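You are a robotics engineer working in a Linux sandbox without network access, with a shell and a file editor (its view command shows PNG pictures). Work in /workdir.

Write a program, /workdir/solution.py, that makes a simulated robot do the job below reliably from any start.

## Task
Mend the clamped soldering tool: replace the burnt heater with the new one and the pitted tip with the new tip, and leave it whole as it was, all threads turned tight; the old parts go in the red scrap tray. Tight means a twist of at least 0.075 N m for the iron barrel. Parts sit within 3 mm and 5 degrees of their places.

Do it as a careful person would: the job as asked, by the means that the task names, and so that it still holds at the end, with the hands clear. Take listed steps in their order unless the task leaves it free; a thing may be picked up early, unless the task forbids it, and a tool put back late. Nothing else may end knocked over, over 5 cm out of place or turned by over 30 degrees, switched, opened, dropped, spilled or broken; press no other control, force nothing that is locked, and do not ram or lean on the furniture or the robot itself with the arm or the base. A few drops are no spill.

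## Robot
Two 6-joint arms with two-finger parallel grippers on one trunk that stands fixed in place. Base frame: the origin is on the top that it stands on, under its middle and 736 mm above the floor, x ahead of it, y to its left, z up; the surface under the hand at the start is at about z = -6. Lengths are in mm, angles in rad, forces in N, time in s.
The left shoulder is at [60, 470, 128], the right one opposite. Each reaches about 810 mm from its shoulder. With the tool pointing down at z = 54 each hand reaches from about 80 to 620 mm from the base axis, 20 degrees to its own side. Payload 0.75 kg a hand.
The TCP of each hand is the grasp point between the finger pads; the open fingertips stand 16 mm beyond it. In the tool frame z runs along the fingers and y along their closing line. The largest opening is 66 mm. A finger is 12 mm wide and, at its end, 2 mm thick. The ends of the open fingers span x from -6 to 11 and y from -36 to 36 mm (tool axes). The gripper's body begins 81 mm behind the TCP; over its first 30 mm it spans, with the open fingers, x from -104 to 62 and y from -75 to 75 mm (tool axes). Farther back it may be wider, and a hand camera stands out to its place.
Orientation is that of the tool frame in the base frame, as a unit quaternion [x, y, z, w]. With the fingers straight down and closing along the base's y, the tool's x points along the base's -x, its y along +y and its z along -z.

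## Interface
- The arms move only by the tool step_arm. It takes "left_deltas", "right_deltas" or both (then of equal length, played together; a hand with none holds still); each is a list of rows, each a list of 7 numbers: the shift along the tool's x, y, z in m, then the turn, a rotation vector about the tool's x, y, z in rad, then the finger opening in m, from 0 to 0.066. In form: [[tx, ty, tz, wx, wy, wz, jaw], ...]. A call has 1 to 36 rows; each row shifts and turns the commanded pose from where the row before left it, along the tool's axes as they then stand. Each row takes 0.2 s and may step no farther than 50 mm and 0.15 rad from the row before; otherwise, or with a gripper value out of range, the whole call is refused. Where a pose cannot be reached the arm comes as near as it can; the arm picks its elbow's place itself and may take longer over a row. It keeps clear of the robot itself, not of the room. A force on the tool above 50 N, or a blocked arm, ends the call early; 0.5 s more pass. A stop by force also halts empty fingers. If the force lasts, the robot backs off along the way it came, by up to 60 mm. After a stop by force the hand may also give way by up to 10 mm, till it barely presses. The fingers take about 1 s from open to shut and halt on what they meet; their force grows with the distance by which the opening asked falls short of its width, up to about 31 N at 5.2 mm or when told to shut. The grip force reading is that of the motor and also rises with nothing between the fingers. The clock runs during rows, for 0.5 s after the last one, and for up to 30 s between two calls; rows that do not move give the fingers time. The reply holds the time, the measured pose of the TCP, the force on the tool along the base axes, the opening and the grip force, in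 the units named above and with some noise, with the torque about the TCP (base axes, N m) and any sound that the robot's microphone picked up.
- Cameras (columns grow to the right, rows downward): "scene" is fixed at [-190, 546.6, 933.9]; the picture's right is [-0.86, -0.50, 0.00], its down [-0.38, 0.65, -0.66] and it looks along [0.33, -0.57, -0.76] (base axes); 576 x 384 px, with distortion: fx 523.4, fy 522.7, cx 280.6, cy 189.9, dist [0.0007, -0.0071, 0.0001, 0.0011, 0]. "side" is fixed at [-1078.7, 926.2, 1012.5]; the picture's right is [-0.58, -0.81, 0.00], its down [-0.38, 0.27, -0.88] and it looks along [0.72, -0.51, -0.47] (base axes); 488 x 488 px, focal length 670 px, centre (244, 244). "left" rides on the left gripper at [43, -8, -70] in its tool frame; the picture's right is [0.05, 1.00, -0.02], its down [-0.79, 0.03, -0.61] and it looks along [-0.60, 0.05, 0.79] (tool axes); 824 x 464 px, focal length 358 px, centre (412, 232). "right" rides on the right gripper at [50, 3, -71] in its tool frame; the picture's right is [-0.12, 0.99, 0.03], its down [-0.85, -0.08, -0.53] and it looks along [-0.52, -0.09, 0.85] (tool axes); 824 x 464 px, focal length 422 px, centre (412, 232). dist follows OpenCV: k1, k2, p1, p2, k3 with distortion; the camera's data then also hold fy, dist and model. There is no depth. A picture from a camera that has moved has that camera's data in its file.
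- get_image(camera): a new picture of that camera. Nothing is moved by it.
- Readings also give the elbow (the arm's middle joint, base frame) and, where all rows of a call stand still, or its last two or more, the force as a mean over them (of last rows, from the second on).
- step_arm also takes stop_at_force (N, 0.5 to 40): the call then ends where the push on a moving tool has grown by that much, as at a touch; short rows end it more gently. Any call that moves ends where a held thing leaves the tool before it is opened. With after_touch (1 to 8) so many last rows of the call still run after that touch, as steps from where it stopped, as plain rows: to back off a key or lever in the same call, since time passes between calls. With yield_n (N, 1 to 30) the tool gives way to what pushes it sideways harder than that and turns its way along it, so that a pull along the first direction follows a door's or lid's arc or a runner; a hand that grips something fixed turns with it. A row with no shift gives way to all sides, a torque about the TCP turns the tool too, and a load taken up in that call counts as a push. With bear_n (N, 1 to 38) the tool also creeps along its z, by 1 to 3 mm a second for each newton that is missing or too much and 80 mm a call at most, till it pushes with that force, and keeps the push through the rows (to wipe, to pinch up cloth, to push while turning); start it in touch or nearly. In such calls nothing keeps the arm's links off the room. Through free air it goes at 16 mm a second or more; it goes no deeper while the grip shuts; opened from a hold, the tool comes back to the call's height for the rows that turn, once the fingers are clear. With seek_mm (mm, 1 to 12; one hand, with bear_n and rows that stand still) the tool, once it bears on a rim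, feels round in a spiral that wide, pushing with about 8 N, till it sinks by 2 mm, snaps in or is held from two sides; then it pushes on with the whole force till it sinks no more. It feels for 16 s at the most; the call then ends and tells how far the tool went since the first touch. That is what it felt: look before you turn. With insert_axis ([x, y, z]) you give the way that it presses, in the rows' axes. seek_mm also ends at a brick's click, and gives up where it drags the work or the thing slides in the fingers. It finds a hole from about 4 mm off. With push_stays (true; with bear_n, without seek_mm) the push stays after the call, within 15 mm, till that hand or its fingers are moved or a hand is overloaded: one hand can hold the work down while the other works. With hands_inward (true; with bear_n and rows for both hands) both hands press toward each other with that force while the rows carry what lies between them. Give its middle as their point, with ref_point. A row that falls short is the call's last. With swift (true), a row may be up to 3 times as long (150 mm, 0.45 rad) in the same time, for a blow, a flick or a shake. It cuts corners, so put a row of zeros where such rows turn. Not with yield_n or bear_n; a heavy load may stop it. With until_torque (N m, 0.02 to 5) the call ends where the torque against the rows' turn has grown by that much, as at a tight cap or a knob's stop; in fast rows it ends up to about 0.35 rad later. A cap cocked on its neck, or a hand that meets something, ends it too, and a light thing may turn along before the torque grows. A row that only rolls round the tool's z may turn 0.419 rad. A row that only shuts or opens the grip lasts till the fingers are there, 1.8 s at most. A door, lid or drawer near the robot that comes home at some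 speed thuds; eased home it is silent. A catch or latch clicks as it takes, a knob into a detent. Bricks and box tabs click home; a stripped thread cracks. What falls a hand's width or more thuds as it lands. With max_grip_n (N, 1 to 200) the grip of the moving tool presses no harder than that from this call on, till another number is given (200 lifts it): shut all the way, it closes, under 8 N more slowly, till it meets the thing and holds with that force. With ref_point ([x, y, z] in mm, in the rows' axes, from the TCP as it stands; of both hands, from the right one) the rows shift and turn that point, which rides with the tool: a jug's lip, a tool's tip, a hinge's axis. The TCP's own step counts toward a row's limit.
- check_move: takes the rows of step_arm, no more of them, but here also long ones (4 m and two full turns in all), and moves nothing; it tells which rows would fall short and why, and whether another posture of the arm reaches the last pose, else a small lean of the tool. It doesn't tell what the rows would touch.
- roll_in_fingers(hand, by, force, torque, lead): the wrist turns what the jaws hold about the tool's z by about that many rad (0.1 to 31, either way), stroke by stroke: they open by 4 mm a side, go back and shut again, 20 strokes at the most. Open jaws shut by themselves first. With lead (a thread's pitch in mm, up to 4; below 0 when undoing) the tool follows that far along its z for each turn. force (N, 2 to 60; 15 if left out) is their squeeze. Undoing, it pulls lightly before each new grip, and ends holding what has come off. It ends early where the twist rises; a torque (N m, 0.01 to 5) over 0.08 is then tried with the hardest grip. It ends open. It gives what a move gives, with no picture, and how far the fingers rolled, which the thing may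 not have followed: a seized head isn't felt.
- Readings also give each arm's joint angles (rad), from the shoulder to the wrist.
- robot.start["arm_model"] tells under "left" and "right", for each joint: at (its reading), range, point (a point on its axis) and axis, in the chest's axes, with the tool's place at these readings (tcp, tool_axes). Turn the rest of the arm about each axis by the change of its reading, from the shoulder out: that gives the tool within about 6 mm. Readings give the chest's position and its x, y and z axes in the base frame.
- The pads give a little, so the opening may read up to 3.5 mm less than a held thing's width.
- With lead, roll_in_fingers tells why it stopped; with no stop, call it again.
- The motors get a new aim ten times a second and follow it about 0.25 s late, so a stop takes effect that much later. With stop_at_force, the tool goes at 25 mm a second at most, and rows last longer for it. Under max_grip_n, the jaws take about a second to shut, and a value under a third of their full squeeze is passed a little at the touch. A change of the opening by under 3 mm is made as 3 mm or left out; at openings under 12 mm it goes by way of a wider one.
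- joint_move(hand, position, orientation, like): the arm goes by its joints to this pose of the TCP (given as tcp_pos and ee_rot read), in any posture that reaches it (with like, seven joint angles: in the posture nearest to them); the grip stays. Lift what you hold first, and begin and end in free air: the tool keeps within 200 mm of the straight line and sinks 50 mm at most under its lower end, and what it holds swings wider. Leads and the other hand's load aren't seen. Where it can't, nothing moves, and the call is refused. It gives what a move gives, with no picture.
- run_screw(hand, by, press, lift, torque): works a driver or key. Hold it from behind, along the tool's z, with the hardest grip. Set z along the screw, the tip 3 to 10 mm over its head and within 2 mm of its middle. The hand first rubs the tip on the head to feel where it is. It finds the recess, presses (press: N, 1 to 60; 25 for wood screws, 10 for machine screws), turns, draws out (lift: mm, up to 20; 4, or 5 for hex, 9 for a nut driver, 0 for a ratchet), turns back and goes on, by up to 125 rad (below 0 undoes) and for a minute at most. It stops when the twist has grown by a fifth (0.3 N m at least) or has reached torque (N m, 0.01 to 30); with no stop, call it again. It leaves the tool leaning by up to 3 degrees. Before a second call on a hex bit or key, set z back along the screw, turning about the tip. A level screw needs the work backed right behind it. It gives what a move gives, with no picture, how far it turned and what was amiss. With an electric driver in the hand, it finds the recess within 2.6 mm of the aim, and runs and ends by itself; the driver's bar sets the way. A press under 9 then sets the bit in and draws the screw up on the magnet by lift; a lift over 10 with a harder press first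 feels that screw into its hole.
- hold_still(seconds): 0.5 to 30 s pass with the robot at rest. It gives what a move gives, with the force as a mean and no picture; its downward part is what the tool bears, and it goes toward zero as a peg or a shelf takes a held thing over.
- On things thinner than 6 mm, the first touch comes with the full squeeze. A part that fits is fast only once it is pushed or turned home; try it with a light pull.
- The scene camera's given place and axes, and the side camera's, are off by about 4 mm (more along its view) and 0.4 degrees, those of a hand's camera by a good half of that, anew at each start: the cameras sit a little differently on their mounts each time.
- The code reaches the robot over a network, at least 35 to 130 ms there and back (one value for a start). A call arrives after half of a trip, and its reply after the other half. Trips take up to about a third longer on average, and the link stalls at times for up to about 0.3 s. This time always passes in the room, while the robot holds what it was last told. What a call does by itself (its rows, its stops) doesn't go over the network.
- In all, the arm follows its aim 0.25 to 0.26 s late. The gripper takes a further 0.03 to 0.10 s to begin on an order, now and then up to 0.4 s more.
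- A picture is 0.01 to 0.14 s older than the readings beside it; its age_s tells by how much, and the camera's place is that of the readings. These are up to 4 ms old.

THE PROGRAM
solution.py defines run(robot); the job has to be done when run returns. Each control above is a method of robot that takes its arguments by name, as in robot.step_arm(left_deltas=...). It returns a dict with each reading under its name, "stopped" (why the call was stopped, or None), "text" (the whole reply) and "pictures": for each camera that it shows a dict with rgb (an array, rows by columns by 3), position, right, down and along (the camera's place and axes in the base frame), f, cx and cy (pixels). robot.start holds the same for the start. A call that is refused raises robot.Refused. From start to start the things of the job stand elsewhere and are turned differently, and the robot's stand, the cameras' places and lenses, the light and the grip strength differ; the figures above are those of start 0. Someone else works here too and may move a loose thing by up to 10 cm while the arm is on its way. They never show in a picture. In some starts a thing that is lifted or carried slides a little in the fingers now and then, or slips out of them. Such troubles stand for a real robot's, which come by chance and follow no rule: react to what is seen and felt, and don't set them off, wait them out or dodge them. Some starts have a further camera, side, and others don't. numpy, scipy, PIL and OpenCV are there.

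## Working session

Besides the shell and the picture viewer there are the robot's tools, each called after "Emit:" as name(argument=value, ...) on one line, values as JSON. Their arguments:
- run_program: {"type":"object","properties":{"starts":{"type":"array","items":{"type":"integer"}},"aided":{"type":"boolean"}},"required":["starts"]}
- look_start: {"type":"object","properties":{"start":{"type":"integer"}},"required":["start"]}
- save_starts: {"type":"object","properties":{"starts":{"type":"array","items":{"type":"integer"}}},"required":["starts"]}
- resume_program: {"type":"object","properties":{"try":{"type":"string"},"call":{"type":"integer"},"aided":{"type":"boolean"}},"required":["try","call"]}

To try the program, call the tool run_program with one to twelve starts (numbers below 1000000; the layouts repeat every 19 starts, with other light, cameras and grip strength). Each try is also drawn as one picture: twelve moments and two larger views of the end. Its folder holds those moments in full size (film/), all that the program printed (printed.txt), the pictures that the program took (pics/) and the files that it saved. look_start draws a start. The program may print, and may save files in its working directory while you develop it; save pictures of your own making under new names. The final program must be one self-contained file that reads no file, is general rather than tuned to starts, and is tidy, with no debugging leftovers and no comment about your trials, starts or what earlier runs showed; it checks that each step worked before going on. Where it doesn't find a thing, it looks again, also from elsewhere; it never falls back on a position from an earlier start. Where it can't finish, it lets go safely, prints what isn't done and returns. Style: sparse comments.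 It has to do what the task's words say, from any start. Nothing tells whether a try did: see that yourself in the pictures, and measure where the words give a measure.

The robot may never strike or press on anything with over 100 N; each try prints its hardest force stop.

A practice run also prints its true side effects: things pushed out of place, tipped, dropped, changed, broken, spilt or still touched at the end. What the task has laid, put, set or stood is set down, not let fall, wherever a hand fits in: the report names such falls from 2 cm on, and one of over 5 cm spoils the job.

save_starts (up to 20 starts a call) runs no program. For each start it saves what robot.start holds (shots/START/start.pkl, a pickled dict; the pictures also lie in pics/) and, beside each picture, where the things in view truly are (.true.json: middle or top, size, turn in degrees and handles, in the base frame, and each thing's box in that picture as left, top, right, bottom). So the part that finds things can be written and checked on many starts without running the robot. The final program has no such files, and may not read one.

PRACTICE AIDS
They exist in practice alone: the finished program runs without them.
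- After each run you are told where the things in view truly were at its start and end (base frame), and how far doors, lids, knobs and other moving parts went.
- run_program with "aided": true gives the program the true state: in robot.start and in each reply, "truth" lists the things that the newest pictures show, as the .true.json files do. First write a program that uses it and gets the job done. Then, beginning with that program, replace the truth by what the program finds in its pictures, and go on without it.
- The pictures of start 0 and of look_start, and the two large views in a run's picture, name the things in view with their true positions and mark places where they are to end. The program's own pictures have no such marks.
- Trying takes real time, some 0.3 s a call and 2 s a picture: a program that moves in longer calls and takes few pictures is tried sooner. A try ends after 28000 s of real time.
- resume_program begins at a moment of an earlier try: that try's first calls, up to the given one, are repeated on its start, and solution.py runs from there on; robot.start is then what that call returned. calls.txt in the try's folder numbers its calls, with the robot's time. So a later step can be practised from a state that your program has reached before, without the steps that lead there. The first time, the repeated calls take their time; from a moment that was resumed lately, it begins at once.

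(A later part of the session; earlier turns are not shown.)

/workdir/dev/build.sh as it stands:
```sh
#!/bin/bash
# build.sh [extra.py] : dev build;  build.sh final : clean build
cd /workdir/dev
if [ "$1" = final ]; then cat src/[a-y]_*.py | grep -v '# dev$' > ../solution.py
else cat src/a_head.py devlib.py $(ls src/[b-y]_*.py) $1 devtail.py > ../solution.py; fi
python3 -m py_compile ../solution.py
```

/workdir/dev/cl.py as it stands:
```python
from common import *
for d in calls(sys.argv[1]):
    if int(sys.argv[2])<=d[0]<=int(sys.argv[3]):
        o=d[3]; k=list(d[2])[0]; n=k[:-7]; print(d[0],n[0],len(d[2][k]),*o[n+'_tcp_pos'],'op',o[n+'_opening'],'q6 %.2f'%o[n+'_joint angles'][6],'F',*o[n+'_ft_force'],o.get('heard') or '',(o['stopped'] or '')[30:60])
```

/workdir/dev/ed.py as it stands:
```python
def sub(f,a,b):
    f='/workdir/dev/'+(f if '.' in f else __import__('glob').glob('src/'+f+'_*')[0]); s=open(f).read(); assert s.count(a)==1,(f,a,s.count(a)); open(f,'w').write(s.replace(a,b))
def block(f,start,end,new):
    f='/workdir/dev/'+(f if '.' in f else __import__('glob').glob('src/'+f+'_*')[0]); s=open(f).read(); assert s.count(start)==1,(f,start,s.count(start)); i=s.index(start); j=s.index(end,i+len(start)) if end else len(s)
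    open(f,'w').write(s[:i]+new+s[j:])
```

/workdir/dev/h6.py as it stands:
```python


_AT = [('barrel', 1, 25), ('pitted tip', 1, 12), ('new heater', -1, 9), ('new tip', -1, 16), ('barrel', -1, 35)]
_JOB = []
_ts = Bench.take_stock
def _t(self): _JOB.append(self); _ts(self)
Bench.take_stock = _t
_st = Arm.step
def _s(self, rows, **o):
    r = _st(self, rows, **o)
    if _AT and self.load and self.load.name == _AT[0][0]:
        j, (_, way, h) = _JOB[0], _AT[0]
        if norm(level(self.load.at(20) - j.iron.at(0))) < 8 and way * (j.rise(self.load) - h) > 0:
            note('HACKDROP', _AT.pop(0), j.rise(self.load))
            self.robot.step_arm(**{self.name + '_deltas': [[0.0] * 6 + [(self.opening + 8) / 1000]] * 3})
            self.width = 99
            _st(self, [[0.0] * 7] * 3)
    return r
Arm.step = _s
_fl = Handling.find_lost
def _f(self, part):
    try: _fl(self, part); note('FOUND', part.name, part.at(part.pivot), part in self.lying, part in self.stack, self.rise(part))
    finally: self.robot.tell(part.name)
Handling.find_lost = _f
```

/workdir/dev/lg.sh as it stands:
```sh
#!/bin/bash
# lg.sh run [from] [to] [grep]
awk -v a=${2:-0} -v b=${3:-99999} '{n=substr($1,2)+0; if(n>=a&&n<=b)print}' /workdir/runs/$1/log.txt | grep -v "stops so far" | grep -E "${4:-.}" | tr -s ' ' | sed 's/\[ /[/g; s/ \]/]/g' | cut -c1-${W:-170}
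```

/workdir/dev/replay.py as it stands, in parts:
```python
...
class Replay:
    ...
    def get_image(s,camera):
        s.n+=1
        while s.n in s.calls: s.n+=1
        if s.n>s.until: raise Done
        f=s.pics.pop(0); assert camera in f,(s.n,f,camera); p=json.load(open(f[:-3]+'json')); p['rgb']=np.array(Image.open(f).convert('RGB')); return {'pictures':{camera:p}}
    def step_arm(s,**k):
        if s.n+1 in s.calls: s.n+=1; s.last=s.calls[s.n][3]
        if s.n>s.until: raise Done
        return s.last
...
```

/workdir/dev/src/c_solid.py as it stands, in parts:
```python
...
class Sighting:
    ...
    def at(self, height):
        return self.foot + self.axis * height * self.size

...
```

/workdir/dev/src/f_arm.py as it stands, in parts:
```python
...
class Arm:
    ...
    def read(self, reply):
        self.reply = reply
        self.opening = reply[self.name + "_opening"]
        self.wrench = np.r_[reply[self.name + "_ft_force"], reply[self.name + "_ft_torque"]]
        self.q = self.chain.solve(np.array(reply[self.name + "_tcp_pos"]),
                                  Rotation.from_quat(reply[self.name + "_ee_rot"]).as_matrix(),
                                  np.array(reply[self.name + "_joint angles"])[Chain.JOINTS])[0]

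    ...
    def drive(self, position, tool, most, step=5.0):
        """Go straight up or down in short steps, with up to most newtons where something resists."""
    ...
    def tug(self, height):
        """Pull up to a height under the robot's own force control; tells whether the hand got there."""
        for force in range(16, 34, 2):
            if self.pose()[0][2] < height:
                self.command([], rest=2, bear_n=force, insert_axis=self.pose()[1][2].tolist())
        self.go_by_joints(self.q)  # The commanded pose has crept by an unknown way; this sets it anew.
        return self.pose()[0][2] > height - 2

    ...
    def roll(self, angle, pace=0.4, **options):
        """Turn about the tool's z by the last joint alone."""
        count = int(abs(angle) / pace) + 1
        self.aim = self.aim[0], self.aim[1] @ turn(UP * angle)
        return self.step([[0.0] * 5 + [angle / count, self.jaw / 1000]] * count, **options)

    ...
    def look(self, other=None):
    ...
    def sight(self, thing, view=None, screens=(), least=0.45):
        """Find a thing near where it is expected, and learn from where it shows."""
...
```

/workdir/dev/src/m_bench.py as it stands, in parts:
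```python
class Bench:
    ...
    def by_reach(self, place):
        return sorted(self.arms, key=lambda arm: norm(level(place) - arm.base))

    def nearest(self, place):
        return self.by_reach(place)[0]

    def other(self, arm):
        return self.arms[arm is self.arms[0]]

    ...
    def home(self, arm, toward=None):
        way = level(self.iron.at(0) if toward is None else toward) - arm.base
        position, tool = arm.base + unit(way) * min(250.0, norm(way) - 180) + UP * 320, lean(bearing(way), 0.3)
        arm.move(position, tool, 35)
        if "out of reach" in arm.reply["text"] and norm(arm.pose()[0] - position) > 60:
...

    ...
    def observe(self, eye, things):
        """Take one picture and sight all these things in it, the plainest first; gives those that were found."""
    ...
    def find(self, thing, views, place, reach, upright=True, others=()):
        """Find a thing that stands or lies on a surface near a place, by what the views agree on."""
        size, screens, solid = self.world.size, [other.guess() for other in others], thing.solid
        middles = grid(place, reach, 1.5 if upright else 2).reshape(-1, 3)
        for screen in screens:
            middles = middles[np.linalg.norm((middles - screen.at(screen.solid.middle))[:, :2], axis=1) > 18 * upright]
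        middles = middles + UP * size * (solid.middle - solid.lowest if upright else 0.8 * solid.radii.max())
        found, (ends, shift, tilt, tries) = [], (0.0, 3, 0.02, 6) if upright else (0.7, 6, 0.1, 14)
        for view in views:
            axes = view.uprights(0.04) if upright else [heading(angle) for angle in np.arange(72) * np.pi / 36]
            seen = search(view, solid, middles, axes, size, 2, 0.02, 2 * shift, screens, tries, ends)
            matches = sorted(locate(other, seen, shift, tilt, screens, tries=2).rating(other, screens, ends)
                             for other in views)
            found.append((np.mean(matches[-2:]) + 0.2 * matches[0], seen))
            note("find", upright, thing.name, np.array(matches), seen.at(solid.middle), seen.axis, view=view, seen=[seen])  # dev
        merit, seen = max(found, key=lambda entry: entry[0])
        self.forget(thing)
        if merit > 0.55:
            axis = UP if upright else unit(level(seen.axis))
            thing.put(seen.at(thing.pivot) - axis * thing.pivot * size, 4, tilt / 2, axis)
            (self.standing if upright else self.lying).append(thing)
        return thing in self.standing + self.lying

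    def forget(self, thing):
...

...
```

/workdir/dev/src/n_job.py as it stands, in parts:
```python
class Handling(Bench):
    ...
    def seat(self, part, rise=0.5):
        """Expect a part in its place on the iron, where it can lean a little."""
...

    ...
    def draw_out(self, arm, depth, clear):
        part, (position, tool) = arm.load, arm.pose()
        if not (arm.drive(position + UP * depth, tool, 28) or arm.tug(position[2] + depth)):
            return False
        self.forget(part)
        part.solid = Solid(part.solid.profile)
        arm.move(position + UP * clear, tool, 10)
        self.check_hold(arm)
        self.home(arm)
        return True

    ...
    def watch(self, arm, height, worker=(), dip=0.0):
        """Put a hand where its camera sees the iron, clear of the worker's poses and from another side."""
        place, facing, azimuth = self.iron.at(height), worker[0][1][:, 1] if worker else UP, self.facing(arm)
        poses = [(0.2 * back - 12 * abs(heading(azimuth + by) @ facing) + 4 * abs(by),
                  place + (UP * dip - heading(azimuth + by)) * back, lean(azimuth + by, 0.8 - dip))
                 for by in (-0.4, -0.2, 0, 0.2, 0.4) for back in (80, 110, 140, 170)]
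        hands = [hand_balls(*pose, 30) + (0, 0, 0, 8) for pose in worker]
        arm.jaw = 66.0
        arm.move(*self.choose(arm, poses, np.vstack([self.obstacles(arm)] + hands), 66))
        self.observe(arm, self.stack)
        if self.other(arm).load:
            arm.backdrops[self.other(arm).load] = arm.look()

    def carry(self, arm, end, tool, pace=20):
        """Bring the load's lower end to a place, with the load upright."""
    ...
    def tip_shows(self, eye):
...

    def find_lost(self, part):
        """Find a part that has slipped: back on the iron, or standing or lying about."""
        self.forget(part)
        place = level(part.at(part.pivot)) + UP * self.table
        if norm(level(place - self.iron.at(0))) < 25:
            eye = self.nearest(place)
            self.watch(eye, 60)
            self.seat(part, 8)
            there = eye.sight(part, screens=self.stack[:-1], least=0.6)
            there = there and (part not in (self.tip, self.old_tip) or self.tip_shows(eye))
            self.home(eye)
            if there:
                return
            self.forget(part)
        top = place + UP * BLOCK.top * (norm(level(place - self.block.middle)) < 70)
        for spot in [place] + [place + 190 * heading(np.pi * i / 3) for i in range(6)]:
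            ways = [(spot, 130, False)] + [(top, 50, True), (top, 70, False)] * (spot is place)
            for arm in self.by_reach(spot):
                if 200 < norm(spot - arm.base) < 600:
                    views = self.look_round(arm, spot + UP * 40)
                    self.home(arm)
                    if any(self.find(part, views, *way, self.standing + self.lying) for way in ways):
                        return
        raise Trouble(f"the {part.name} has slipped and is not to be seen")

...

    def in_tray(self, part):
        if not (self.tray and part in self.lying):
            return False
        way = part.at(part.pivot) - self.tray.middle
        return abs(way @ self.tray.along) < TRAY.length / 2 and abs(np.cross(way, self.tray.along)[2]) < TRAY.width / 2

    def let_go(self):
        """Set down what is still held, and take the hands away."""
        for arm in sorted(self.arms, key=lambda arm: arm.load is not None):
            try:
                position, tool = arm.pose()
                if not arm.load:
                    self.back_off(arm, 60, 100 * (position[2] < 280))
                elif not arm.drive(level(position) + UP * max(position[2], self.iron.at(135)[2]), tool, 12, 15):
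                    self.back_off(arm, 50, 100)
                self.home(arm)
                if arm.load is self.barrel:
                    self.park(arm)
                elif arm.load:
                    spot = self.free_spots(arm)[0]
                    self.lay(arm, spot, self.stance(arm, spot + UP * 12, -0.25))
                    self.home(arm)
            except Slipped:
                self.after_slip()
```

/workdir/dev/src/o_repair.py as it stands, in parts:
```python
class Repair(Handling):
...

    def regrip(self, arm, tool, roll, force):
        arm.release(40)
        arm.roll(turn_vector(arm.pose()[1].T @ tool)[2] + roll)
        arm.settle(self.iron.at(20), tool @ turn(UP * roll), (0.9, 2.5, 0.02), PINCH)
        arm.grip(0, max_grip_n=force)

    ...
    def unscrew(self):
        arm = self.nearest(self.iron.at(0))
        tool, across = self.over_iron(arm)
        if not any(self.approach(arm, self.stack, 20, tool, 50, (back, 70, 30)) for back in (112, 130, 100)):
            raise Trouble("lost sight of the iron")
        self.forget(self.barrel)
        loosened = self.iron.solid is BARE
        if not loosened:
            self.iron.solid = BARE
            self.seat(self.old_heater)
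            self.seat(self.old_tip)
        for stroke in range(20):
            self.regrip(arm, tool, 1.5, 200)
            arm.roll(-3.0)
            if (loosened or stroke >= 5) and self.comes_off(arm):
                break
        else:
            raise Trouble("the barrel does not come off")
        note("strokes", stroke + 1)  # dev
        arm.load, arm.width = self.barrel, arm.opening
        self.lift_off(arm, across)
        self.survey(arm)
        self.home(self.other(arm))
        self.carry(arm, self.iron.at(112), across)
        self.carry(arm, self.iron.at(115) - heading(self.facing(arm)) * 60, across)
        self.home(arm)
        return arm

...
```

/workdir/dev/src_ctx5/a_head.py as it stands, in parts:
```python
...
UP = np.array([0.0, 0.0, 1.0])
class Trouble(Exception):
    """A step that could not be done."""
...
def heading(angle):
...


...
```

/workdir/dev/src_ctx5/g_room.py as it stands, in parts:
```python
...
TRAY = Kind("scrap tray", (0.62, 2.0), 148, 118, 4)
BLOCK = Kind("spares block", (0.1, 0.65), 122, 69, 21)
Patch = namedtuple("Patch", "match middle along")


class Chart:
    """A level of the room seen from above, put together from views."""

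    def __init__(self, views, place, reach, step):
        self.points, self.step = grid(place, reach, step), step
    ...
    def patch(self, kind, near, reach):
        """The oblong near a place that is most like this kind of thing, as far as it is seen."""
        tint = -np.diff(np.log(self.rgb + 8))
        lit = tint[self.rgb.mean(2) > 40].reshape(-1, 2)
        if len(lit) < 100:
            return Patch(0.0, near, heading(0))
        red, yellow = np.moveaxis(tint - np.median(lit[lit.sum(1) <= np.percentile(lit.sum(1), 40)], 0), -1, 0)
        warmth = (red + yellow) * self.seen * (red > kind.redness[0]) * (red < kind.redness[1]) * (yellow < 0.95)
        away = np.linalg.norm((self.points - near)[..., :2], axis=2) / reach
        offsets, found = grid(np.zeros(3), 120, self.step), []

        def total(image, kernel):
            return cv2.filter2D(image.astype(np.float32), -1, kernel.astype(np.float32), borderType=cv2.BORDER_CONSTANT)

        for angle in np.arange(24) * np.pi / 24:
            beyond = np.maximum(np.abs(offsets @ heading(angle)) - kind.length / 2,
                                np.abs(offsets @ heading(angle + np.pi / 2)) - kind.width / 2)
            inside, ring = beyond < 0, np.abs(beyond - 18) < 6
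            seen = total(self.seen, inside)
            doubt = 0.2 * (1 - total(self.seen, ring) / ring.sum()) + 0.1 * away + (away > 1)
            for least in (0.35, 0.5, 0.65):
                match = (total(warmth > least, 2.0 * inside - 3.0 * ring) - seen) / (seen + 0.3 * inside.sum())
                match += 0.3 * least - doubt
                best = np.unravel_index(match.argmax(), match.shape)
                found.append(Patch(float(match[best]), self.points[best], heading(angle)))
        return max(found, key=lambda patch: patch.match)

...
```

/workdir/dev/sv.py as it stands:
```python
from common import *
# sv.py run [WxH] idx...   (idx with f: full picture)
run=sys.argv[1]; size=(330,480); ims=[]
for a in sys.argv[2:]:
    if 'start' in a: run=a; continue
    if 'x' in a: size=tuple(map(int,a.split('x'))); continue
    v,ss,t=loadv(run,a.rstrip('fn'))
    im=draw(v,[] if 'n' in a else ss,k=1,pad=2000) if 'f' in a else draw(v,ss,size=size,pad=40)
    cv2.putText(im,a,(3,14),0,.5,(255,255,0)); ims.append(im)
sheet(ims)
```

```bash
cd /workdir/dev && python3 cl.py 042_start97 141 165; W=130 ./lg.sh 042_start97 143 161 "sight|settle|surpr" | sed 's/ [01]\.[0-9]* \[v/ [v/' | uniq -w 30
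```

```text
141 r 8 62.8 -91.8 220.0 op 66.1 q6 0.00 F -0.8 0.6 5.2  
143 l 10 61.3 42.4 286.3 op 66.1 q6 0.96 F 0.1 10.0 -5.8  
145 l 3 59.1 40.7 241.7 op 50.0 q6 0.98 F 0.1 -12.2 4.0  
147 l 3 60.8 41.6 204.5 op 50.0 q6 0.98 F -0.6 -9.3 1.4  
149 l 5 60.3 42.2 176.5 op 50.0 q6 0.98 F 1.0 -1.7 3.4  
151 l 2 60.0 43.4 176.3 op 50.0 q6 0.98 F -0.2 5.4 -3.6  
152 l 2 60.5 43.4 176.3 op 39.9 q6 0.98 F 0.7 1.6 -1.2  
153 l 4 60.3 43.1 176.7 op 39.9 q6 -0.51 F 0.0 0.5 -0.7  
154 l 2 58.6 41.6 174.5 op 39.9 q6 -0.52 F 0.5 -5.5 2.7  
155 l 2 57.2 42.9 171.8 op 39.9 q6 -0.51 F 0.2 4.5 -0.4  
156 l 2 58.3 42.8 171.7 op 24.5 q6 -0.51 F 0.0 3.7 1.7  
157 l 8 45.1 29.4 172.4 op 1.0 q6 2.44 F -4.0 -39.7 1.1  
158 l 3 45.2 28.7 172.6 op 0.0 q6 2.44 F 1.0 3.1 -13.8  
159 l 3 44.4 28.0 173.8 op 0.0 q6 2.44 F -0.4 -0.5 -17.7  
160 l 2 44.4 28.0 173.9 op 0.0 q6 2.43 F -0.4 1.7 0.0  
161 l 2 45.2 27.9 173.8 op 39.9 q6 2.43 F -0.8 0.7 -1.1  
162 l 8 44.1 30.2 178.2 op 39.9 q6 -0.48 F -0.8 8.1 -2.0 pop 
163 l 2 57.8 41.4 172.1 op 39.9 q6 -0.51 F -0.7 -4.2 1.2 thud, thud 
164 l 2 57.8 42.1 172.1 op 39.9 q6 -0.51 F -0.2 -4.6 2.1  
165 l 2 57.9 42.1 172.2 op 0.0 q6 -0.51 F 0.1 1.3 -1.3  
#144 207s sight left barrel 0.82 226 [-2.23 -0.9 1.28] [-0.77 0.14] [4.06 3.84 4.3] [v52]
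#144 207s sight left pitted tip 0.57 26 [-1.02 -0.99 0.62] [1.08 2.89] [2.01 2. 2.87] [v53]
#146 209s sight left barrel 0.8 301 [0.24 -0.06 -1.21] [-0.69 0.11] [1.29 1.86 2.71] [v55]
#146 209s sight left iron 0.85 39 [-0.19 0.42 -1.68] [-0.83 0.15] [0.44 0.85 1.66] [v56]
#146 209s sight left pitted tip 0.71 22 [0.38 0.15 0.55] [-0.64 0.45] [0.3 0.82 1.72] [v57]
#148 211s sight left barrel 0.77 316 [0.13 -0.31 -0.55] [-0.63 0.22] [1.14 1.44 1.93] [v59]
#148 211s sight left iron 0.75 77 [-0.15 0.1 3.07] [-1. 0.43] [0.3 0.59 1.07] [v60]
#148 211s sight left pitted tip 0.74 22 [0.25 0.33 0.63] [-0.57 0.34] [0.29 0.67 1.24] [v61]
#150 214s sight left barrel 0.76 309 [0.06 0. -0.24] [-0.44 0.21] [0.85 0.95 1.23] [v63]
#150 214s sight left iron 0.83 92 [-0.11 0.1 1.15] [-0.79 0.29] [0.22 0.45 0.65] [v64]
#150 214s settle left 0 [-0.08 0.65 -0.6 0.15 0.08 0.12] 
#155 220s settle left 2 [0.31 -0.71 -0.45 -0.53 0.12 -0.26] 
```

```bash
cd /workdir/dev && ls ../runs/042_start97/film | tr '\n' ' '; W=130 ./lg.sh 042_start97 169 171 "sight" | sed 's/\] \[.*\[v/] [v/'; python3 sv.py 042_start97 330x400 63n 50n 65n 66n || rm m0.png
```

```text
00_0s.png 01_25s.png 02_63s.png 03_88s.png 04_112s.png 05_140s.png 06_194s.png 07_246s.png 08_306s.png 09_381s.png 10_527s.png 11_603s.png #170 240s sight right iron 0.58 169 [-0.24 1.68 -0.24] [v65]
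#170 240s sight right barrel 0.39 112 [11.95 0.68 -5.55] [v66]
#170 240s sight right iron 0.58 169 [-0.24 1.68 -0.24] [v67]
#170 240s sight right barrel 0.39 112 [11.58 1.29 -6.16] [v68]
#171 240s sight left iron 0.79 96 [-0.1 -0.74 2.45] [v69]
#171 240s sight left barrel 0.52 93 [-0.49 -0.55 -5.86] [v70]
#171 240s sight left barrel 0.52 93 [-0.49 -0.55 -5.86] [v71]
```

View /workdir/dev/m0.png

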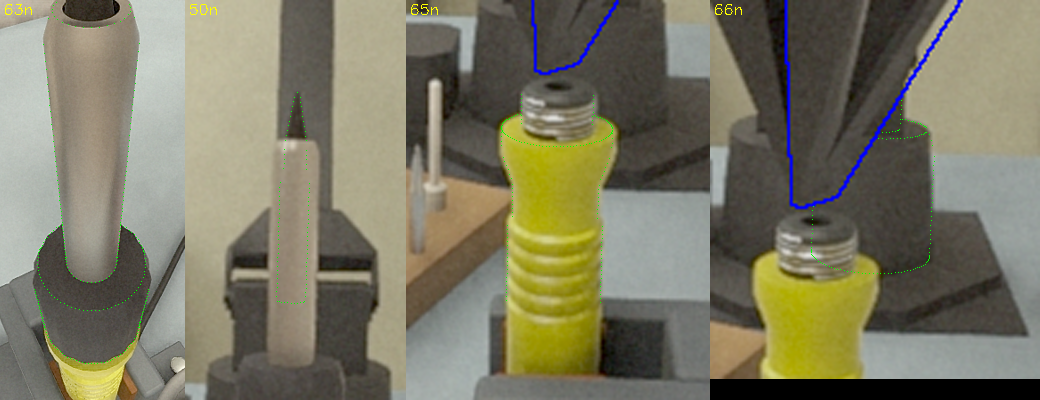

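```bash
cd /workdir && sed -n 156,159p runs/042_start97/calls.txt; cat > solution.py <<'E'
import numpy as np
def run(robot):
    def go(t,rows,**k):
        o=robot.step_arm(left_deltas=rows,**k)
        T=[(x['centre'],x.get('yaw')) for x in robot.get_image(camera='right').get('truth') or [] if x['name']=='iron barrel' and 'centre' in x]
        print(t,o['left_tcp_pos'],o['left_ft_force'][2],o['left_ft_torque'][2],o['left_joint angles'][6],o['left_opening'],o.get('heard') or '',*T,(o['stopped'] or '')[30:60])
    go('rest',[[0]*7])
    for i in range(8): go('back',[[0]*5+[-.1,0]]*3)
    go('up',[[0,0,-.005,0,0,0,0]]*4)
E
```

```text
156 221.5 s step_arm
157 223.7 s step_arm
158 224.9 s step_arm
159 226.1 s step_arm
```

Emit:
resume_program(try="042_start97", call=156, aided=true)

```text
start 97: the program ran to its end; ended at 235 s after 20 calls; force stops 0; side effects: iron barrel is still touched; picture: runs/043_start97/film.png
truly, at the start (base frame, mm): new tip middle [-5.0, 243.0, 45.0], turned 52.0 degrees; new heater middle [-3.0, 288.0, 47.0], turned -114.0 degrees; iron barrel middle [58.0, 51.0, 189.0], turned -91.0 degrees; red scrap tray top [7.0, -169.0, 3.0], turned -91.0 degrees; soldering iron leaflet middle [338.0, 260.0, 123.0], turned -68.0 degrees; loose mains plug middle [253.0, -387.0, 7.0], turned -89.0 degrees
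truly, at the end (base frame, mm): new tip middle [-5.0, 243.0, 45.0], turned 52.0 degrees; new heater middle [-3.0, 288.0, 47.0], turned -114.0 degrees; iron barrel middle [62.0, 54.0, 195.0], turned -89.0 degrees; red scrap tray top [7.0, -169.0, 3.0], turned -91.0 degrees; red scrap tray middle [7.0, -169.0, 9.0], turned -91.0 degrees; unplugged cord middle [155.0, -156.0, 4.0]; spares block middle [-23.0, 264.0, 16.0], turned -114.0 degrees; soldering iron leaflet middle [338.0, 260.0, 123.0], turned -68.0 degrees; loose mains plug middle [253.0, -387.0, 7.0], turned -89.0 degrees
rest [58.4, 42.9, 171.9] 1.2 -0.04 -0.508 24.5  ([58.0, 51.0, 193.0], -37.0) 
back [58.8, 43.4, 171.9] 3.2 -0.53 -0.25 24.1  ([58.0, 51.0, 193.0], -32.0) 
back [58.5, 46.9, 171.7] 8.3 -0.42 0.056 24.1  ([58.0, 51.0, 193.0], -32.0) 
back [58.3, 44.5, 171.8] 2.0 -0.53 0.349 24.5  ([58.0, 51.0, 193.0], -32.0) 
back [55.6, 46.6, 171.6] 6.4 -0.46 0.653 23.8  ([58.0, 51.0, 193.0], -32.0) 
back [55.0, 45.7, 171.5] 1.1 -0.11 0.972 23.8  ([58.0, 51.0, 193.0], -32.0) 
back [51.6, 45.9, 171.4] 1.9 -0.35 1.262 22.8  ([58.0, 51.0, 193.0], -32.0) 
back [47.6, 43.8, 171.1] -0.1 -0.18 1.569 19.9  ([58.0, 51.0, 193.0], -32.0) 
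back [43.7, 39.8, 171.2] 3.9 -0.15 1.873 15.0  ([58.0, 51.0, 193.0], -35.0) 
up [41.5, 43.4, 180.8] -0.2 -0.04 1.88 0.0  ([62.0, 54.0, 195.0], -89.0) the held thing left the tool;
```

```bash
cd /workdir && python3 - <<'E'
s=open('solution.py').read()
s=s[:s.index("    for i in range(8)")]+'''    for i in range(3): go('up',[[0,0,-.005,0,0,0,0]]*2)
    go('down',[[0,0,.005,0,0,0,0]]*7)
    go('back',[[0]*5+[-.25,0]]*4,until_torque=.25)
    go('in',[[0]*5+[.25,0]]*6)
    for i in range(3): go('back',[[0]*5+[-.25,0]]*4,until_torque=.25)
    go('up',[[0,0,-.005,0,0,0,0]]*5)
'''
open('solution.py','w').write(s)
E
```

```text
(no output)
```

Emit:
resume_program(try="042_start97", call=156, aided=true)

```text
start 97: the program ran to its end; ended at 236 s after 22 calls; force stops 0; side effects: iron barrel is still touched; picture: runs/044_start97/film.png
truly, at the start (base frame, mm): new tip middle [-5.0, 243.0, 45.0], turned 52.0 degrees; new heater middle [-3.0, 288.0, 47.0], turned -114.0 degrees; iron barrel middle [58.0, 51.0, 189.0], turned -91.0 degrees; red scrap tray top [7.0, -169.0, 3.0], turned -91.0 degrees; soldering iron leaflet middle [338.0, 260.0, 123.0], turned -68.0 degrees; loose mains plug middle [253.0, -387.0, 7.0], turned -89.0 degrees
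truly, at the end (base frame, mm): new tip middle [-5.0, 243.0, 45.0], turned 52.0 degrees; new heater middle [-3.0, 288.0, 47.0], turned -114.0 degrees; iron barrel middle [56.0, 49.0, 212.0], turned 92.0 degrees; burnt heater middle [58.0, 50.0, 186.0], turned -91.0 degrees; red scrap tray top [7.0, -169.0, 3.0], turned -91.0 degrees; red scrap tray middle [7.0, -169.0, 9.0], turned -91.0 degrees; unplugged cord middle [155.0, -156.0, 4.0]; spares block middle [-23.0, 264.0, 16.0], turned -114.0 degrees; soldering iron leaflet middle [338.0, 260.0, 123.0], turned -68.0 degrees; loose mains plug middle [253.0, -387.0, 7.0], turned -89.0 degrees
rest [58.4, 42.9, 171.9] 1.2 -0.04 -0.508 24.5  ([58.0, 51.0, 193.0], -37.0) 
up [57.9, 43.0, 173.4] -4.3 0.0 -0.508 24.5  ([58.0, 51.0, 195.0], -37.0) 
up [57.3, 42.9, 183.0] -4.1 -0.03 -0.51 24.5  ([57.0, 51.0, 205.0], -37.0) 
up [56.9, 42.9, 191.9] -3.5 0.03 -0.51 24.5  ([57.0, 51.0, 214.0], -37.0) 
down [58.4, 42.7, 171.6] 14.3 0.03 -0.51 24.5  ([58.0, 51.0, 193.0], -39.0) 
back [57.9, 41.3, 170.7] -6.6 0.03 -0.271 24.8  ([58.0, 51.0, 193.0], -50.0) the torque grew by the amount 
in [56.9, 41.9, 170.8] -3.2 0.03 -0.784 24.8  ([58.0, 51.0, 193.0], -79.0) 
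back [58.6, 41.6, 170.8] 4.8 0.02 0.195 24.8  ([58.0, 51.0, 193.0], -23.0) 
back [60.1, 42.4, 171.1] 0.3 -0.07 1.196 24.8  ([57.0, 50.0, 193.0], 35.0) 
back [60.4, 44.2, 171.0] 7.2 -0.09 2.192 24.8  ([58.0, 50.0, 193.0], 92.0) 
up [58.4, 42.9, 189.5] -4.5 -0.06 2.199 24.8  ([56.0, 49.0, 212.0], 92.0)
```

```bash
cd /workdir/dev && python3 - <<'E'
from ed import *
sub('o','''            self.regrip(arm, tool, 1.5, 200)
            arm.roll(-3.0)
            if (loosened or stroke >= 5)''','''            self.regrip(arm, tool, 1.5, 200)
            if stroke or not loosened:
                arm.roll(-3.0, until_torque=0.25 if loosened or stroke > 2 else 2.0)
            if (loosened or stroke >= 5)''')
sub('o','''    def regrip(self, arm, tool, roll, force):
''','''    def regrip(self, arm, tool, roll, force):
        if arm.opening < 5:
            raise Trouble("the fingers have left the barrel")
''')
sub('n','''            eye = self.nearest(place)
            self.watch(eye, 60)
            self.seat(part, 8)
            there = eye.sight(part, screens=self.stack[:-1], least=0.6)
            there = there and (part not in (self.tip, self.old_tip) or self.tip_shows(eye))
            self.home(eye)
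            if there:
                return
            self.forget(part)
''','''            for eye in self.by_reach(place):
                self.seat(part, 8)
                there = part in self.watch(eye, 60) and (part not in (self.tip, self.old_tip) or self.tip_shows(eye))
                self.home(eye)
                if there:
                    return
            self.forget(part)
''')
sub('n','''        self.observe(arm, self.stack)
        if self.other(arm).load:
            arm.backdrops[self.other(arm).load] = arm.look()
''','''        if self.other(arm).load:
            arm.backdrops[self.other(arm).load] = arm.look()
        return self.observe(arm, self.stack)
''')
sub('n','''"""Put a hand where its camera sees the iron, clear of the worker's poses and from another side."""''','''"""Look at the iron from clear of the worker's poses and from another side; gives the parts seen."""''')
E
./build.sh h6.py && echo ok
```

```text
ok
```

Emit:
run_program(starts=[97,91], aided=true)

```text
start 97: the program ran to its end; ended at 1517 s after 970 calls; force stops 0; side effects: none; picture: runs/045_start97/film.png
truly, at the start (base frame, mm): new tip middle [-5.0, 243.0, 45.0], turned 52.0 degrees; new heater middle [-3.0, 288.0, 47.0], turned -114.0 degrees; iron barrel middle [58.0, 51.0, 189.0], turned -91.0 degrees; red scrap tray top [7.0, -169.0, 3.0], turned -91.0 degrees; soldering iron leaflet middle [338.0, 260.0, 123.0], turned -68.0 degrees; loose mains plug middle [253.0, -387.0, 7.0], turned -89.0 degrees
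truly, at the end (base frame, mm): new tip middle [58.0, 51.0, 220.0], turned 126.0 degrees; new heater middle [75.0, 15.0, 16.0], turned 76.0 degrees; iron barrel middle [58.0, 51.0, 189.0], turned -167.0 degrees; pitted tip middle [3.0, -173.0, 6.0], turned 44.0 degrees; red scrap tray top [7.0, -168.0, 3.0], turned -91.0 degrees; spares block middle [-23.0, 264.0, 16.0], turned -114.0 degrees; red scrap tray middle [7.0, -168.0, 9.0], turned -91.0 degrees; unplugged cord middle [155.0, -156.0, 4.0]; soldering iron leaflet middle [338.0, 260.0, 123.0], turned -68.0 degrees; loose mains plug middle [253.0, -387.0, 7.0], turned -89.0 degrees
The iron is mended.

start 91: the program ran to its end; ended at 1105 s after 850 calls; force stops 0; side effects: none; picture: runs/045_start91/film.png
truly, at the start (base frame, mm): new tip middle [136.0, 103.0, 39.0], turned -79.0 degrees; new heater middle [114.0, 157.0, 41.0], turned -80.0 degrees; iron barrel middle [134.0, -7.0, 165.0], turned -85.0 degrees; red scrap tray top [103.0, -231.0, 3.0], turned -85.0 degrees; unplugged cord middle [232.0, -207.0, 4.0]; soldering iron leaflet middle [332.0, 199.0, 142.0], turned -87.0 degrees; red scrap tray middle [103.0, -231.0, 10.0], turned -85.0 degrees; loose mains plug middle [382.0, -392.0, 7.0], turned -59.0 degrees
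truly, at the end (base frame, mm): new tip middle [134.0, -7.0, 192.0], turned -27.0 degrees; new heater middle [134.0, -7.0, 163.0], turned -125.0 degrees; iron barrel middle [134.0, -7.0, 165.0], turned 154.0 degrees; burnt heater middle [118.0, -223.0, 7.0], turned 149.0 degrees; pitted tip middle [79.0, -225.0, 6.0], turned 171.0 degrees; red scrap tray top [103.0, -231.0, 3.0], turned -85.0 degrees; red scrap tray middle [103.0, -231.0, 10.0], turned -85.0 degrees; soldering iron leaflet middle [332.0, 199.0, 142.0], turned -87.0 degrees; spares block middle [110.0, 129.0, 14.0], turned -79.0 degrees; unplugged cord middle [232.0, -207.0, 4.0]
The iron is mended.
```

```bash
cd /workdir/dev && W=130 ./lg.sh 045_start97 0 9999 "heard|TROUBLE|SLIP|FOUND|HACK|STEP|scrapped|pick |fitted|truth new heater [-0-9,]* t[0-9]* y[-0-9]*\| $" | head -40
```

```text
#129 182s HACKDROP ('barrel', 1, 25) 29.317 
#131 184s SLIPPED 
#141 203s FOUND barrel [54.1 47.85 192.09] False True 4.924 
#225 317s STEP taking off the barrel 
#240 337s HACKDROP ('pitted tip', 1, 12) 15.823 
#242 340s SLIPPED 
#255 358s FOUND pitted tip [57.54 48.51 216.98] False True -0.354 
#299 429s scrapped True [-2.01 -8.8 -4.49] 0.941 
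#299 429s STEP scrapping the pitted tip 
#316 450s SLIPPED 
#325 464s FOUND burnt heater [56.67 48.6 193.55] False True 3.056 
#337 479s >> step_arm None ['heard: pop'] 
#366 529s scrapped True [5.85 19.9 -8.52] 0.914 
#366 529s STEP scrapping the burnt heater 
#460 632s HACKDROP ('new heater', -1, 9) 8.472 
#462 635s SLIPPED 
#466 640s >> step_arm None ['heard: thud'] 
#553 919s FOUND new heater [8.96 -147.43 3.57] True False -144.735 
#553 919s truth new heater 75,15,6 t84 y76| 
#553 919s pick right (0, 0) 0.0 
#591 995s FOUND new heater [253.91 -194.72 1.68] True False -146.583 
#591 995s truth new heater 75,15,6 t84 y76| 
#591 995s pick right (0, -0.6) 0.097 
#643 1078s >> step_arm None ['heard: snap'] 
#655 1088s fitted 0.244 [-0.36 0.52] [2, 1] 
#657 1094s STEP fitting the new heater 
#709 1158s HACKDROP ('new tip', -1, 16) 7.251 
#711 1161s SLIPPED 
#724 1180s FOUND new tip [56.55 47.65 217.52] False True -0.137 
#724 1180s STEP fitting the new tip 
#779 1248s HACKDROP ('barrel', -1, 35) 30.385 
#781 1251s SLIPPED 
#791 1269s FOUND barrel [56.78 48.4 192.22] False True 4.737 
#970 1516s STEP screwing on the barrel 
```

```bash
cd /workdir/dev && python3 cl.py 045_start97 309 318; python3 cl.py 045_start97 457 467; W=130 ./lg.sh 045_start97 440 461 "offset"
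```

```text
309 r 3 64.9 45.5 192.7 op 2.8 q6 -1.09 F -1.2 2.9 -3.0  
310 r 3 64.4 45.9 193.0 op 2.8 q6 -1.09 F 1.8 3.8 -11.5  
311 r 3 64.6 45.9 193.8 op 2.8 q6 -1.09 F -2.0 0.6 -17.1  
312 r 3 64.8 46.2 195.2 op 2.8 q6 -1.08 F -1.8 2.1 -22.6  
313 r 3 64.5 46.3 195.3 op 2.8 q6 -1.08 F 1.4 -1.3 -22.1  
314 r 3 64.7 46.4 195.5 op 2.8 q6 -1.07 F -0.3 5.2 -24.3  
315 r 3 65.0 46.8 196.5 op 2.8 q6 -1.08 F 2.1 3.5 -23.3  
316 r 3 63.0 48.0 259.5 op 0.0 q6 -1.07 F -0.4 -1.1 -0.8   the held thing left the tool;
317 r 2 63.0 48.0 259.5 op 0.0 q6 -1.07 F -0.6 -1.3 -1.7  
318 r 2 63.0 48.0 259.5 op 0.0 q6 -1.07 F -0.6 -1.3 -1.1  
457 l 2 59.6 44.4 209.3 op 2.8 q6 -0.68 F -1.9 0.8 -0.2  
458 l 2 59.8 44.8 208.4 op 2.8 q6 -0.67 F -0.4 4.0 -2.2  
459 l 2 58.4 44.8 208.4 op 2.8 q6 -0.68 F 0.2 2.9 0.3  
460 l 7 59.0 42.8 201.9 op 2.8 q6 -0.68 F -0.1 10.8 3.2  
461 l 3 59.8 41.9 197.5 op 10.8 q6 -0.68 F 1.0 2.5 1.1  
462 l 3 59.5 41.9 197.5 op 3.1 q6 -0.67 F -0.7 6.3 1.4  
463 l 2 59.5 41.9 197.5 op 3.1 q6 -0.67 F 0.0 4.9 1.0  
464 l 3 59.1 41.0 197.3 op 2.8 q6 -0.67 F 0.2 1.9 11.3  
465 l 2 59.0 41.0 197.3 op 2.8 q6 -0.67 F -1.4 5.3 -2.8  
466 l 2 59.3 41.0 197.2 op 50.4 q6 -0.67 F -0.7 3.0 -2.4 thud 
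467 l 10 82.5 81.1 284.3 op 50.4 q6 -0.67 F 0.2 -1.5 -4.5  
#440 612s offset [0.54 0.66 14.99] [-0.13 -1.58] [2, 1] 
#451 621s offset [-0.05 1.09 14.54] [-0.98 -2.16] [2, 1] 
```

```bash
cd /workdir/dev && python3 - <<'E'
from ed import *
sub('g','''Patch = namedtuple("Patch", "match middle along")
''','''Patch = namedtuple("Patch", "match middle along")


def beyond(kind, offsets, along):
    """How far outside a kind of oblong these offsets from its middle lie."""
    return np.maximum(np.abs(offsets @ along) - kind.length / 2, np.abs(offsets @ np.cross(UP, along)) - kind.width / 2)
''')
sub('g','''            beyond = np.maximum(np.abs(offsets @ heading(angle)) - kind.length / 2,
                                np.abs(offsets @ heading(angle + np.pi / 2)) - kind.width / 2)
            inside, ring = beyond < 0, np.abs(beyond - 18) < 6
''','''            outside = beyond(kind, offsets, heading(angle))
            inside, ring = outside < 0, np.abs(outside - 18) < 6
''')
block('n','''    def in_tray(self, part):''','''    def let_go''','''    def in_tray(self, part):
        return part in self.lying and beyond(TRAY, part.at(part.pivot) - self.tray.middle, self.tray.along) < 0

''')
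sub('m','''        middles = middles + UP * size *''','''        if thing in (self.heater, self.tip):
            middles = middles[beyond(TRAY, middles - self.tray.middle, self.tray.along) > 0]
        middles = middles + UP * size *''')
sub('n','''        if not (arm.drive(position + UP * depth, tool, 28) or arm.tug(position[2] + depth)):
''','''        goal = position + UP * depth
        if not (arm.drive(goal, tool, 20) or arm.drive(goal, tool, 24) or arm.tug(goal[2])):
''')
E
./build.sh && echo ok
```

```text
ok
```

Emit:
run_program(starts=[100,101,102,105,106,107,108,116,117,113])

```text
start 100: the program ran to its end; ended at 738 s after 567 calls; force stops 0; side effects: none; picture: runs/046_start100/film.png
truly, at the start (base frame, mm): new tip middle [87.0, 174.0, 33.0], turned -120.0 degrees; new heater middle [93.0, 215.0, 36.0], turned -80.0 degrees; iron barrel middle [163.0, 8.0, 165.0], turned -84.0 degrees; red scrap tray top [136.0, -216.0, -4.0], turned -84.0 degrees; soldering iron leaflet middle [381.0, 142.0, 128.0], turned -81.0 degrees; unplugged cord middle [266.0, -185.0, -3.0]; spares block middle [90.0, 187.0, 8.0], turned -80.0 degrees; red scrap tray middle [136.0, -216.0, 3.0], turned -84.0 degrees; loose mains plug middle [430.0, -347.0, 0.0], turned -40.0 degrees
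truly, at the end (base frame, mm): new tip middle [163.0, 8.0, 194.0], turned -122.0 degrees; new heater middle [163.0, 8.0, 163.0], turned -35.0 degrees; iron barrel middle [163.0, 8.0, 165.0], turned -51.0 degrees; burnt heater middle [150.0, -210.0, 1.0], turned -13.0 degrees; pitted tip middle [127.0, -209.0, -1.0], turned -17.0 degrees; red scrap tray top [135.0, -216.0, -4.0], turned -84.0 degrees; spares block middle [90.0, 187.0, 8.0], turned -81.0 degrees; red scrap tray middle [135.0, -216.0, 3.0], turned -84.0 degrees; unplugged cord middle [266.0, -185.0, -3.0]; soldering iron leaflet middle [381.0, 142.0, 128.0], turned -81.0 degrees
The iron is mended.

start 101: the program ran to its end; ended at 677 s after 526 calls; force stops 0; side effects: none; picture: runs/046_start101/film.png
truly, at the start (base frame, mm): new heater middle [128.0, 206.0, 33.0], turned -78.0 degrees; iron barrel middle [115.0, -53.0, 157.0], turned -90.0 degrees; red scrap tray top [64.0, -273.0, -6.0], turned -90.0 degrees; unplugged cord middle [219.0, -251.0, -5.0]; loose mains plug middle [374.0, -441.0, -2.0], turned -52.0 degrees; soldering iron leaflet middle [395.0, 19.0, 117.0], turned -83.0 degrees; red scrap tray middle [64.0, -273.0, 1.0], turned -90.0 degrees
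truly, at the end (base frame, mm): new tip middle [116.0, -53.0, 185.0], turned -115.0 degrees; new heater middle [116.0, -53.0, 155.0], turned -78.0 degrees; iron barrel middle [115.0, -53.0, 157.0], turned -154.0 degrees; burnt heater middle [85.0, -267.0, -2.0], turned 1.0 degrees; pitted tip middle [53.0, -267.0, -3.0], turned 176.0 degrees; red scrap tray top [66.0, -272.0, -6.0], turned -90.0 degrees; red scrap tray middle [66.0, -272.0, 1.0], turned -90.0 degrees; spares block middle [127.0, 179.0, 5.0], turned -79.0 degrees; unplugged cord middle [219.0, -251.0, -5.0]
The iron is mended.

start 102: the program ran to its end; ended at 772 s after 579 calls; force stops 0; side effects: none; picture: runs/046_start102/film.png
truly, at the start (base frame, mm): new heater middle [207.0, 94.0, 39.0], turned -71.0 degrees; iron barrel middle [122.0, -16.0, 164.0], turned -89.0 degrees; red scrap tray top [76.0, -237.0, 1.0], turned -89.0 degrees; unplugged cord middle [204.0, -225.0, 2.0]; red scrap tray middle [76.0, -237.0, 8.0], turned -89.0 degrees; loose mains plug middle [321.0, -439.0, 5.0], turned -75.0 degrees; soldering iron leaflet middle [384.0, 79.0, 138.0], turned -89.0 degrees
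truly, at the end (base frame, mm): new tip middle [122.0, -16.0, 191.0], turned -129.0 degrees; new heater middle [122.0, -16.0, 161.0], turned -70.0 degrees; iron barrel middle [122.0, -16.0, 164.0], turned -105.0 degrees; burnt heater middle [95.0, -225.0, 5.0], turned 0.0 degrees; pitted tip middle [56.0, -232.0, 4.0], turned 174.0 degrees; red scrap tray top [76.0, -237.0, 1.0], turned -89.0 degrees; red scrap tray middle [76.0, -237.0, 8.0], turned -89.0 degrees; unplugged cord middle [204.0, -225.0, 2.0]; spares block middle [208.0, 65.0, 12.0], turned -70.0 degrees; soldering iron leaflet middle [384.0, 79.0, 138.0], turned -89.0 degrees; loose mains plug middle [321.0, -439.0, 5.0], turned -75.0 degrees
The iron is mended.

start 105: the program ran to its end; ended at 719 s after 522 calls; force stops 0; side effects: none; picture: runs/046_start105/film.png
truly, at the start (base frame, mm): new tip middle [259.0, 216.0, 32.0], turned -128.0 degrees; new heater middle [289.0, 246.0, 35.0], turned -124.0 degrees; iron barrel middle [158.0, 10.0, 163.0], turned -94.0 degrees; red scrap tray top [91.0, -205.0, -5.0], turned -94.0 degrees; spares block middle [267.0, 228.0, 7.0], turned -124.0 degrees; unplugged cord middle [262.0, -191.0, -4.0]; soldering iron leaflet middle [482.0, -19.0, 121.0], turned -95.0 degrees; red scrap tray middle [91.0, -205.0, 2.0], turned -94.0 degrees
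truly, at the end (base frame, mm): new tip middle [158.0, 10.0, 191.0], turned -99.0 degrees; new heater middle [158.0, 10.0, 161.0], turned -73.0 degrees; iron barrel middle [158.0, 10.0, 163.0], turned -86.0 degrees; burnt heater middle [100.0, -194.0, -1.0], turned 168.0 degrees; pitted tip middle [80.0, -202.0, -2.0], turned -3.0 degrees; red scrap tray top [92.0, -204.0, -5.0], turned -94.0 degrees; red scrap tray middle [92.0, -204.0, 2.0], turned -94.0 degrees; spares block middle [267.0, 227.0, 7.0], turned -125.0 degrees; unplugged cord middle [262.0, -191.0, -4.0]; loose mains plug middle [333.0, -433.0, -1.0], turned -97.0 degrees
The iron is mended.

start 106: the program ran to its end; ended at 745 s after 544 calls; force stops 0; side effects: none; picture: runs/046_start106/film.png
truly, at the start (base frame, mm): new tip middle [198.0, 117.0, 42.0], turned -97.0 degrees; new heater middle [209.0, 179.0, 44.0], turned -100.0 degrees; iron barrel middle [152.0, 0.0, 175.0], turned -95.0 degrees; red scrap tray top [85.0, -215.0, 4.0], turned -95.0 degrees; soldering iron leaflet middle [438.0, 114.0, 131.0], turned -93.0 degrees; spares block middle [197.0, 154.0, 15.0], turned -100.0 degrees; unplugged cord middle [222.0, -212.0, 5.0]; red scrap tray middle [85.0, -215.0, 11.0], turned -95.0 degrees; loose mains plug middle [369.0, -402.0, 8.0], turned -52.0 degrees
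truly, at the end (base frame, mm): new tip middle [153.0, 0.0, 203.0], turned -104.0 degrees; new heater middle [153.0, 0.0, 172.0], turned -66.0 degrees; iron barrel middle [152.0, 0.0, 175.0], turned 60.0 degrees; burnt heater middle [98.0, -209.0, 8.0], turned 171.0 degrees; pitted tip middle [72.0, -216.0, 7.0], turned 175.0 degrees; red scrap tray top [85.0, -215.0, 4.0], turned -95.0 degrees; red scrap tray middle [85.0, -215.0, 11.0], turned -95.0 degrees; spares block middle [197.0, 153.0, 15.0], turned -100.0 degrees; unplugged cord middle [222.0, -212.0, 5.0]; soldering iron leaflet middle [438.0, 114.0, 131.0], turned -93.0 degrees; loose mains plug middle [369.0, -402.0, 8.0], turned -52.0 degrees
The iron is mended.

start 107: the simulator could not run this start; take another

start 108: the program ran to its end; ended at 780 s after 619 calls; force stops 0; side effects: none; picture: runs/046_start108/film.png
truly, at the start (base frame, mm): new tip middle [167.0, 96.0, 38.0], turned -166.0 degrees; new heater middle [171.0, 160.0, 41.0], turned -107.0 degrees; iron barrel middle [93.0, -21.0, 180.0], turned -88.0 degrees; red scrap tray top [52.0, -243.0, -3.0], turned -88.0 degrees; unplugged cord middle [176.0, -232.0, -2.0]; soldering iron leaflet middle [378.0, 182.0, 136.0], turned -100.0 degrees; loose mains plug middle [304.0, -451.0, 1.0], turned -55.0 degrees; red scrap tray middle [52.0, -243.0, 4.0], turned -88.0 degrees
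truly, at the end (base frame, mm): new tip middle [93.0, -21.0, 211.0], turned -138.0 degrees; new heater middle [93.0, -21.0, 178.0], turned -124.0 degrees; iron barrel middle [93.0, -21.0, 180.0], turned -64.0 degrees; burnt heater middle [68.0, -231.0, 2.0], turned 16.0 degrees; pitted tip middle [33.0, -242.0, 1.0], turned -178.0 degrees; red scrap tray top [52.0, -243.0, -3.0], turned -88.0 degrees; red scrap tray middle [52.0, -243.0, 4.0], turned -88.0 degrees; unplugged cord middle [176.0, -232.0, -2.0]; spares block middle [154.0, 134.0, 10.0], turned -107.0 degrees; soldering iron leaflet middle [378.0, 182.0, 136.0], turned -100.0 degrees; loose mains plug middle [304.0, -451.0, 1.0], turned -55.0 degrees
The iron is mended.

start 116: the program ran to its end; ended at 736 s after 539 calls; force stops 0; side effects: none; picture: runs/046_start116/film.png
truly, at the start (base frame, mm): new tip middle [-5.0, 243.0, 45.0], turned 52.0 degrees; new heater middle [-3.0, 288.0, 47.0], turned -114.0 degrees; iron barrel middle [58.0, 51.0, 189.0], turned -91.0 degrees; red scrap tray top [7.0, -169.0, 3.0], turned -91.0 degrees; soldering iron leaflet middle [338.0, 260.0, 123.0], turned -68.0 degrees; loose mains plug middle [250.0, -390.0, 7.0], turned -92.0 degrees
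truly, at the end (base frame, mm): new tip middle [58.0, 51.0, 220.0], turned 62.0 degrees; new heater middle [58.0, 51.0, 186.0], turned -153.0 degrees; iron barrel middle [58.0, 51.0, 189.0], turned 7.0 degrees; burnt heater middle [9.0, -156.0, 8.0], turned -155.0 degrees; pitted tip middle [-8.0, -180.0, 6.0], turned -135.0 degrees; red scrap tray top [7.0, -169.0, 3.0], turned -91.0 degrees; spares block middle [-22.0, 265.0, 16.0], turned -115.0 degrees; red scrap tray middle [7.0, -169.0, 9.0], turned -91.0 degrees; unplugged cord middle [156.0, -156.0, 4.0]; soldering iron leaflet middle [338.0, 260.0, 123.0], turned -68.0 degrees; loose mains plug middle [250.0, -390.0, 7.0], turned -92.0 degrees
The iron is mended.

start 117: the program ran to its end; ended at 745 s after 575 calls; force stops 0; side effects: none; picture: runs/046_start117/film.png
truly, at the start (base frame, mm): new tip middle [56.0, 148.0, 38.0], turned 4.0 degrees; new heater middle [80.0, 191.0, 41.0], turned -116.0 degrees; iron barrel middle [155.0, 111.0, 176.0], turned -85.0 degrees; red scrap tray top [124.0, -112.0, -1.0], turned -85.0 degrees; soldering iron leaflet middle [375.0, 273.0, 134.0], turned -98.0 degrees; loose mains plug middle [428.0, -265.0, 3.0], turned -60.0 degrees
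truly, at the end (base frame, mm): new tip middle [155.0, 111.0, 205.0], turned -18.0 degrees; iron barrel middle [155.0, 111.0, 176.0], turned -57.0 degrees; burnt heater middle [142.0, -112.0, 3.0], turned -4.0 degrees; pitted tip middle [103.0, -104.0, 2.0], turned -7.0 degrees; red scrap tray top [124.0, -112.0, -1.0], turned -85.0 degrees; spares block middle [62.0, 168.0, 11.0], turned -117.0 degrees; red scrap tray middle [124.0, -112.0, 5.0], turned -85.0 degrees; soldering iron leaflet middle [375.0, 273.0, 134.0], turned -98.0 degrees; unplugged cord middle [268.0, -83.0, 0.0]
The iron is mended.

start 113: the program ran to its end; ended at 725 s after 553 calls; force stops 0; side effects: none; picture: runs/046_start113/film.png
truly, at the start (base frame, mm): new tip middle [62.0, 212.0, 35.0], turned -161.0 degrees; new heater middle [50.0, 265.0, 37.0], turned -77.0 degrees; iron barrel middle [93.0, 27.0, 167.0], turned -96.0 degrees; red scrap tray top [19.0, -186.0, -3.0], turned -96.0 degrees; loose mains plug middle [262.0, -424.0, 1.0], turned -97.0 degrees; soldering iron leaflet middle [375.0, 32.0, 128.0], turned -106.0 degrees
truly, at the end (base frame, mm): new tip middle [93.0, 28.0, 195.0], turned -99.0 degrees; new heater middle [93.0, 28.0, 165.0], turned -11.0 degrees; iron barrel middle [93.0, 27.0, 167.0], turned -104.0 degrees; burnt heater middle [28.0, -163.0, 2.0], turned 35.0 degrees; pitted tip middle [8.0, -192.0, 0.0], turned 37.0 degrees; red scrap tray top [19.0, -186.0, -3.0], turned -96.0 degrees; spares block middle [50.0, 237.0, 9.0], turned -77.0 degrees; red scrap tray middle [19.0, -186.0, 5.0], turned -96.0 degrees; unplugged cord middle [183.0, -184.0, -2.0]; loose mains plug middle [262.0, -424.0, 1.0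], turned -97.0 degrees; soldering iron leaflet middle [375.0, 32.0, 128.0], turned -106.0 degrees
The iron is mended.
```

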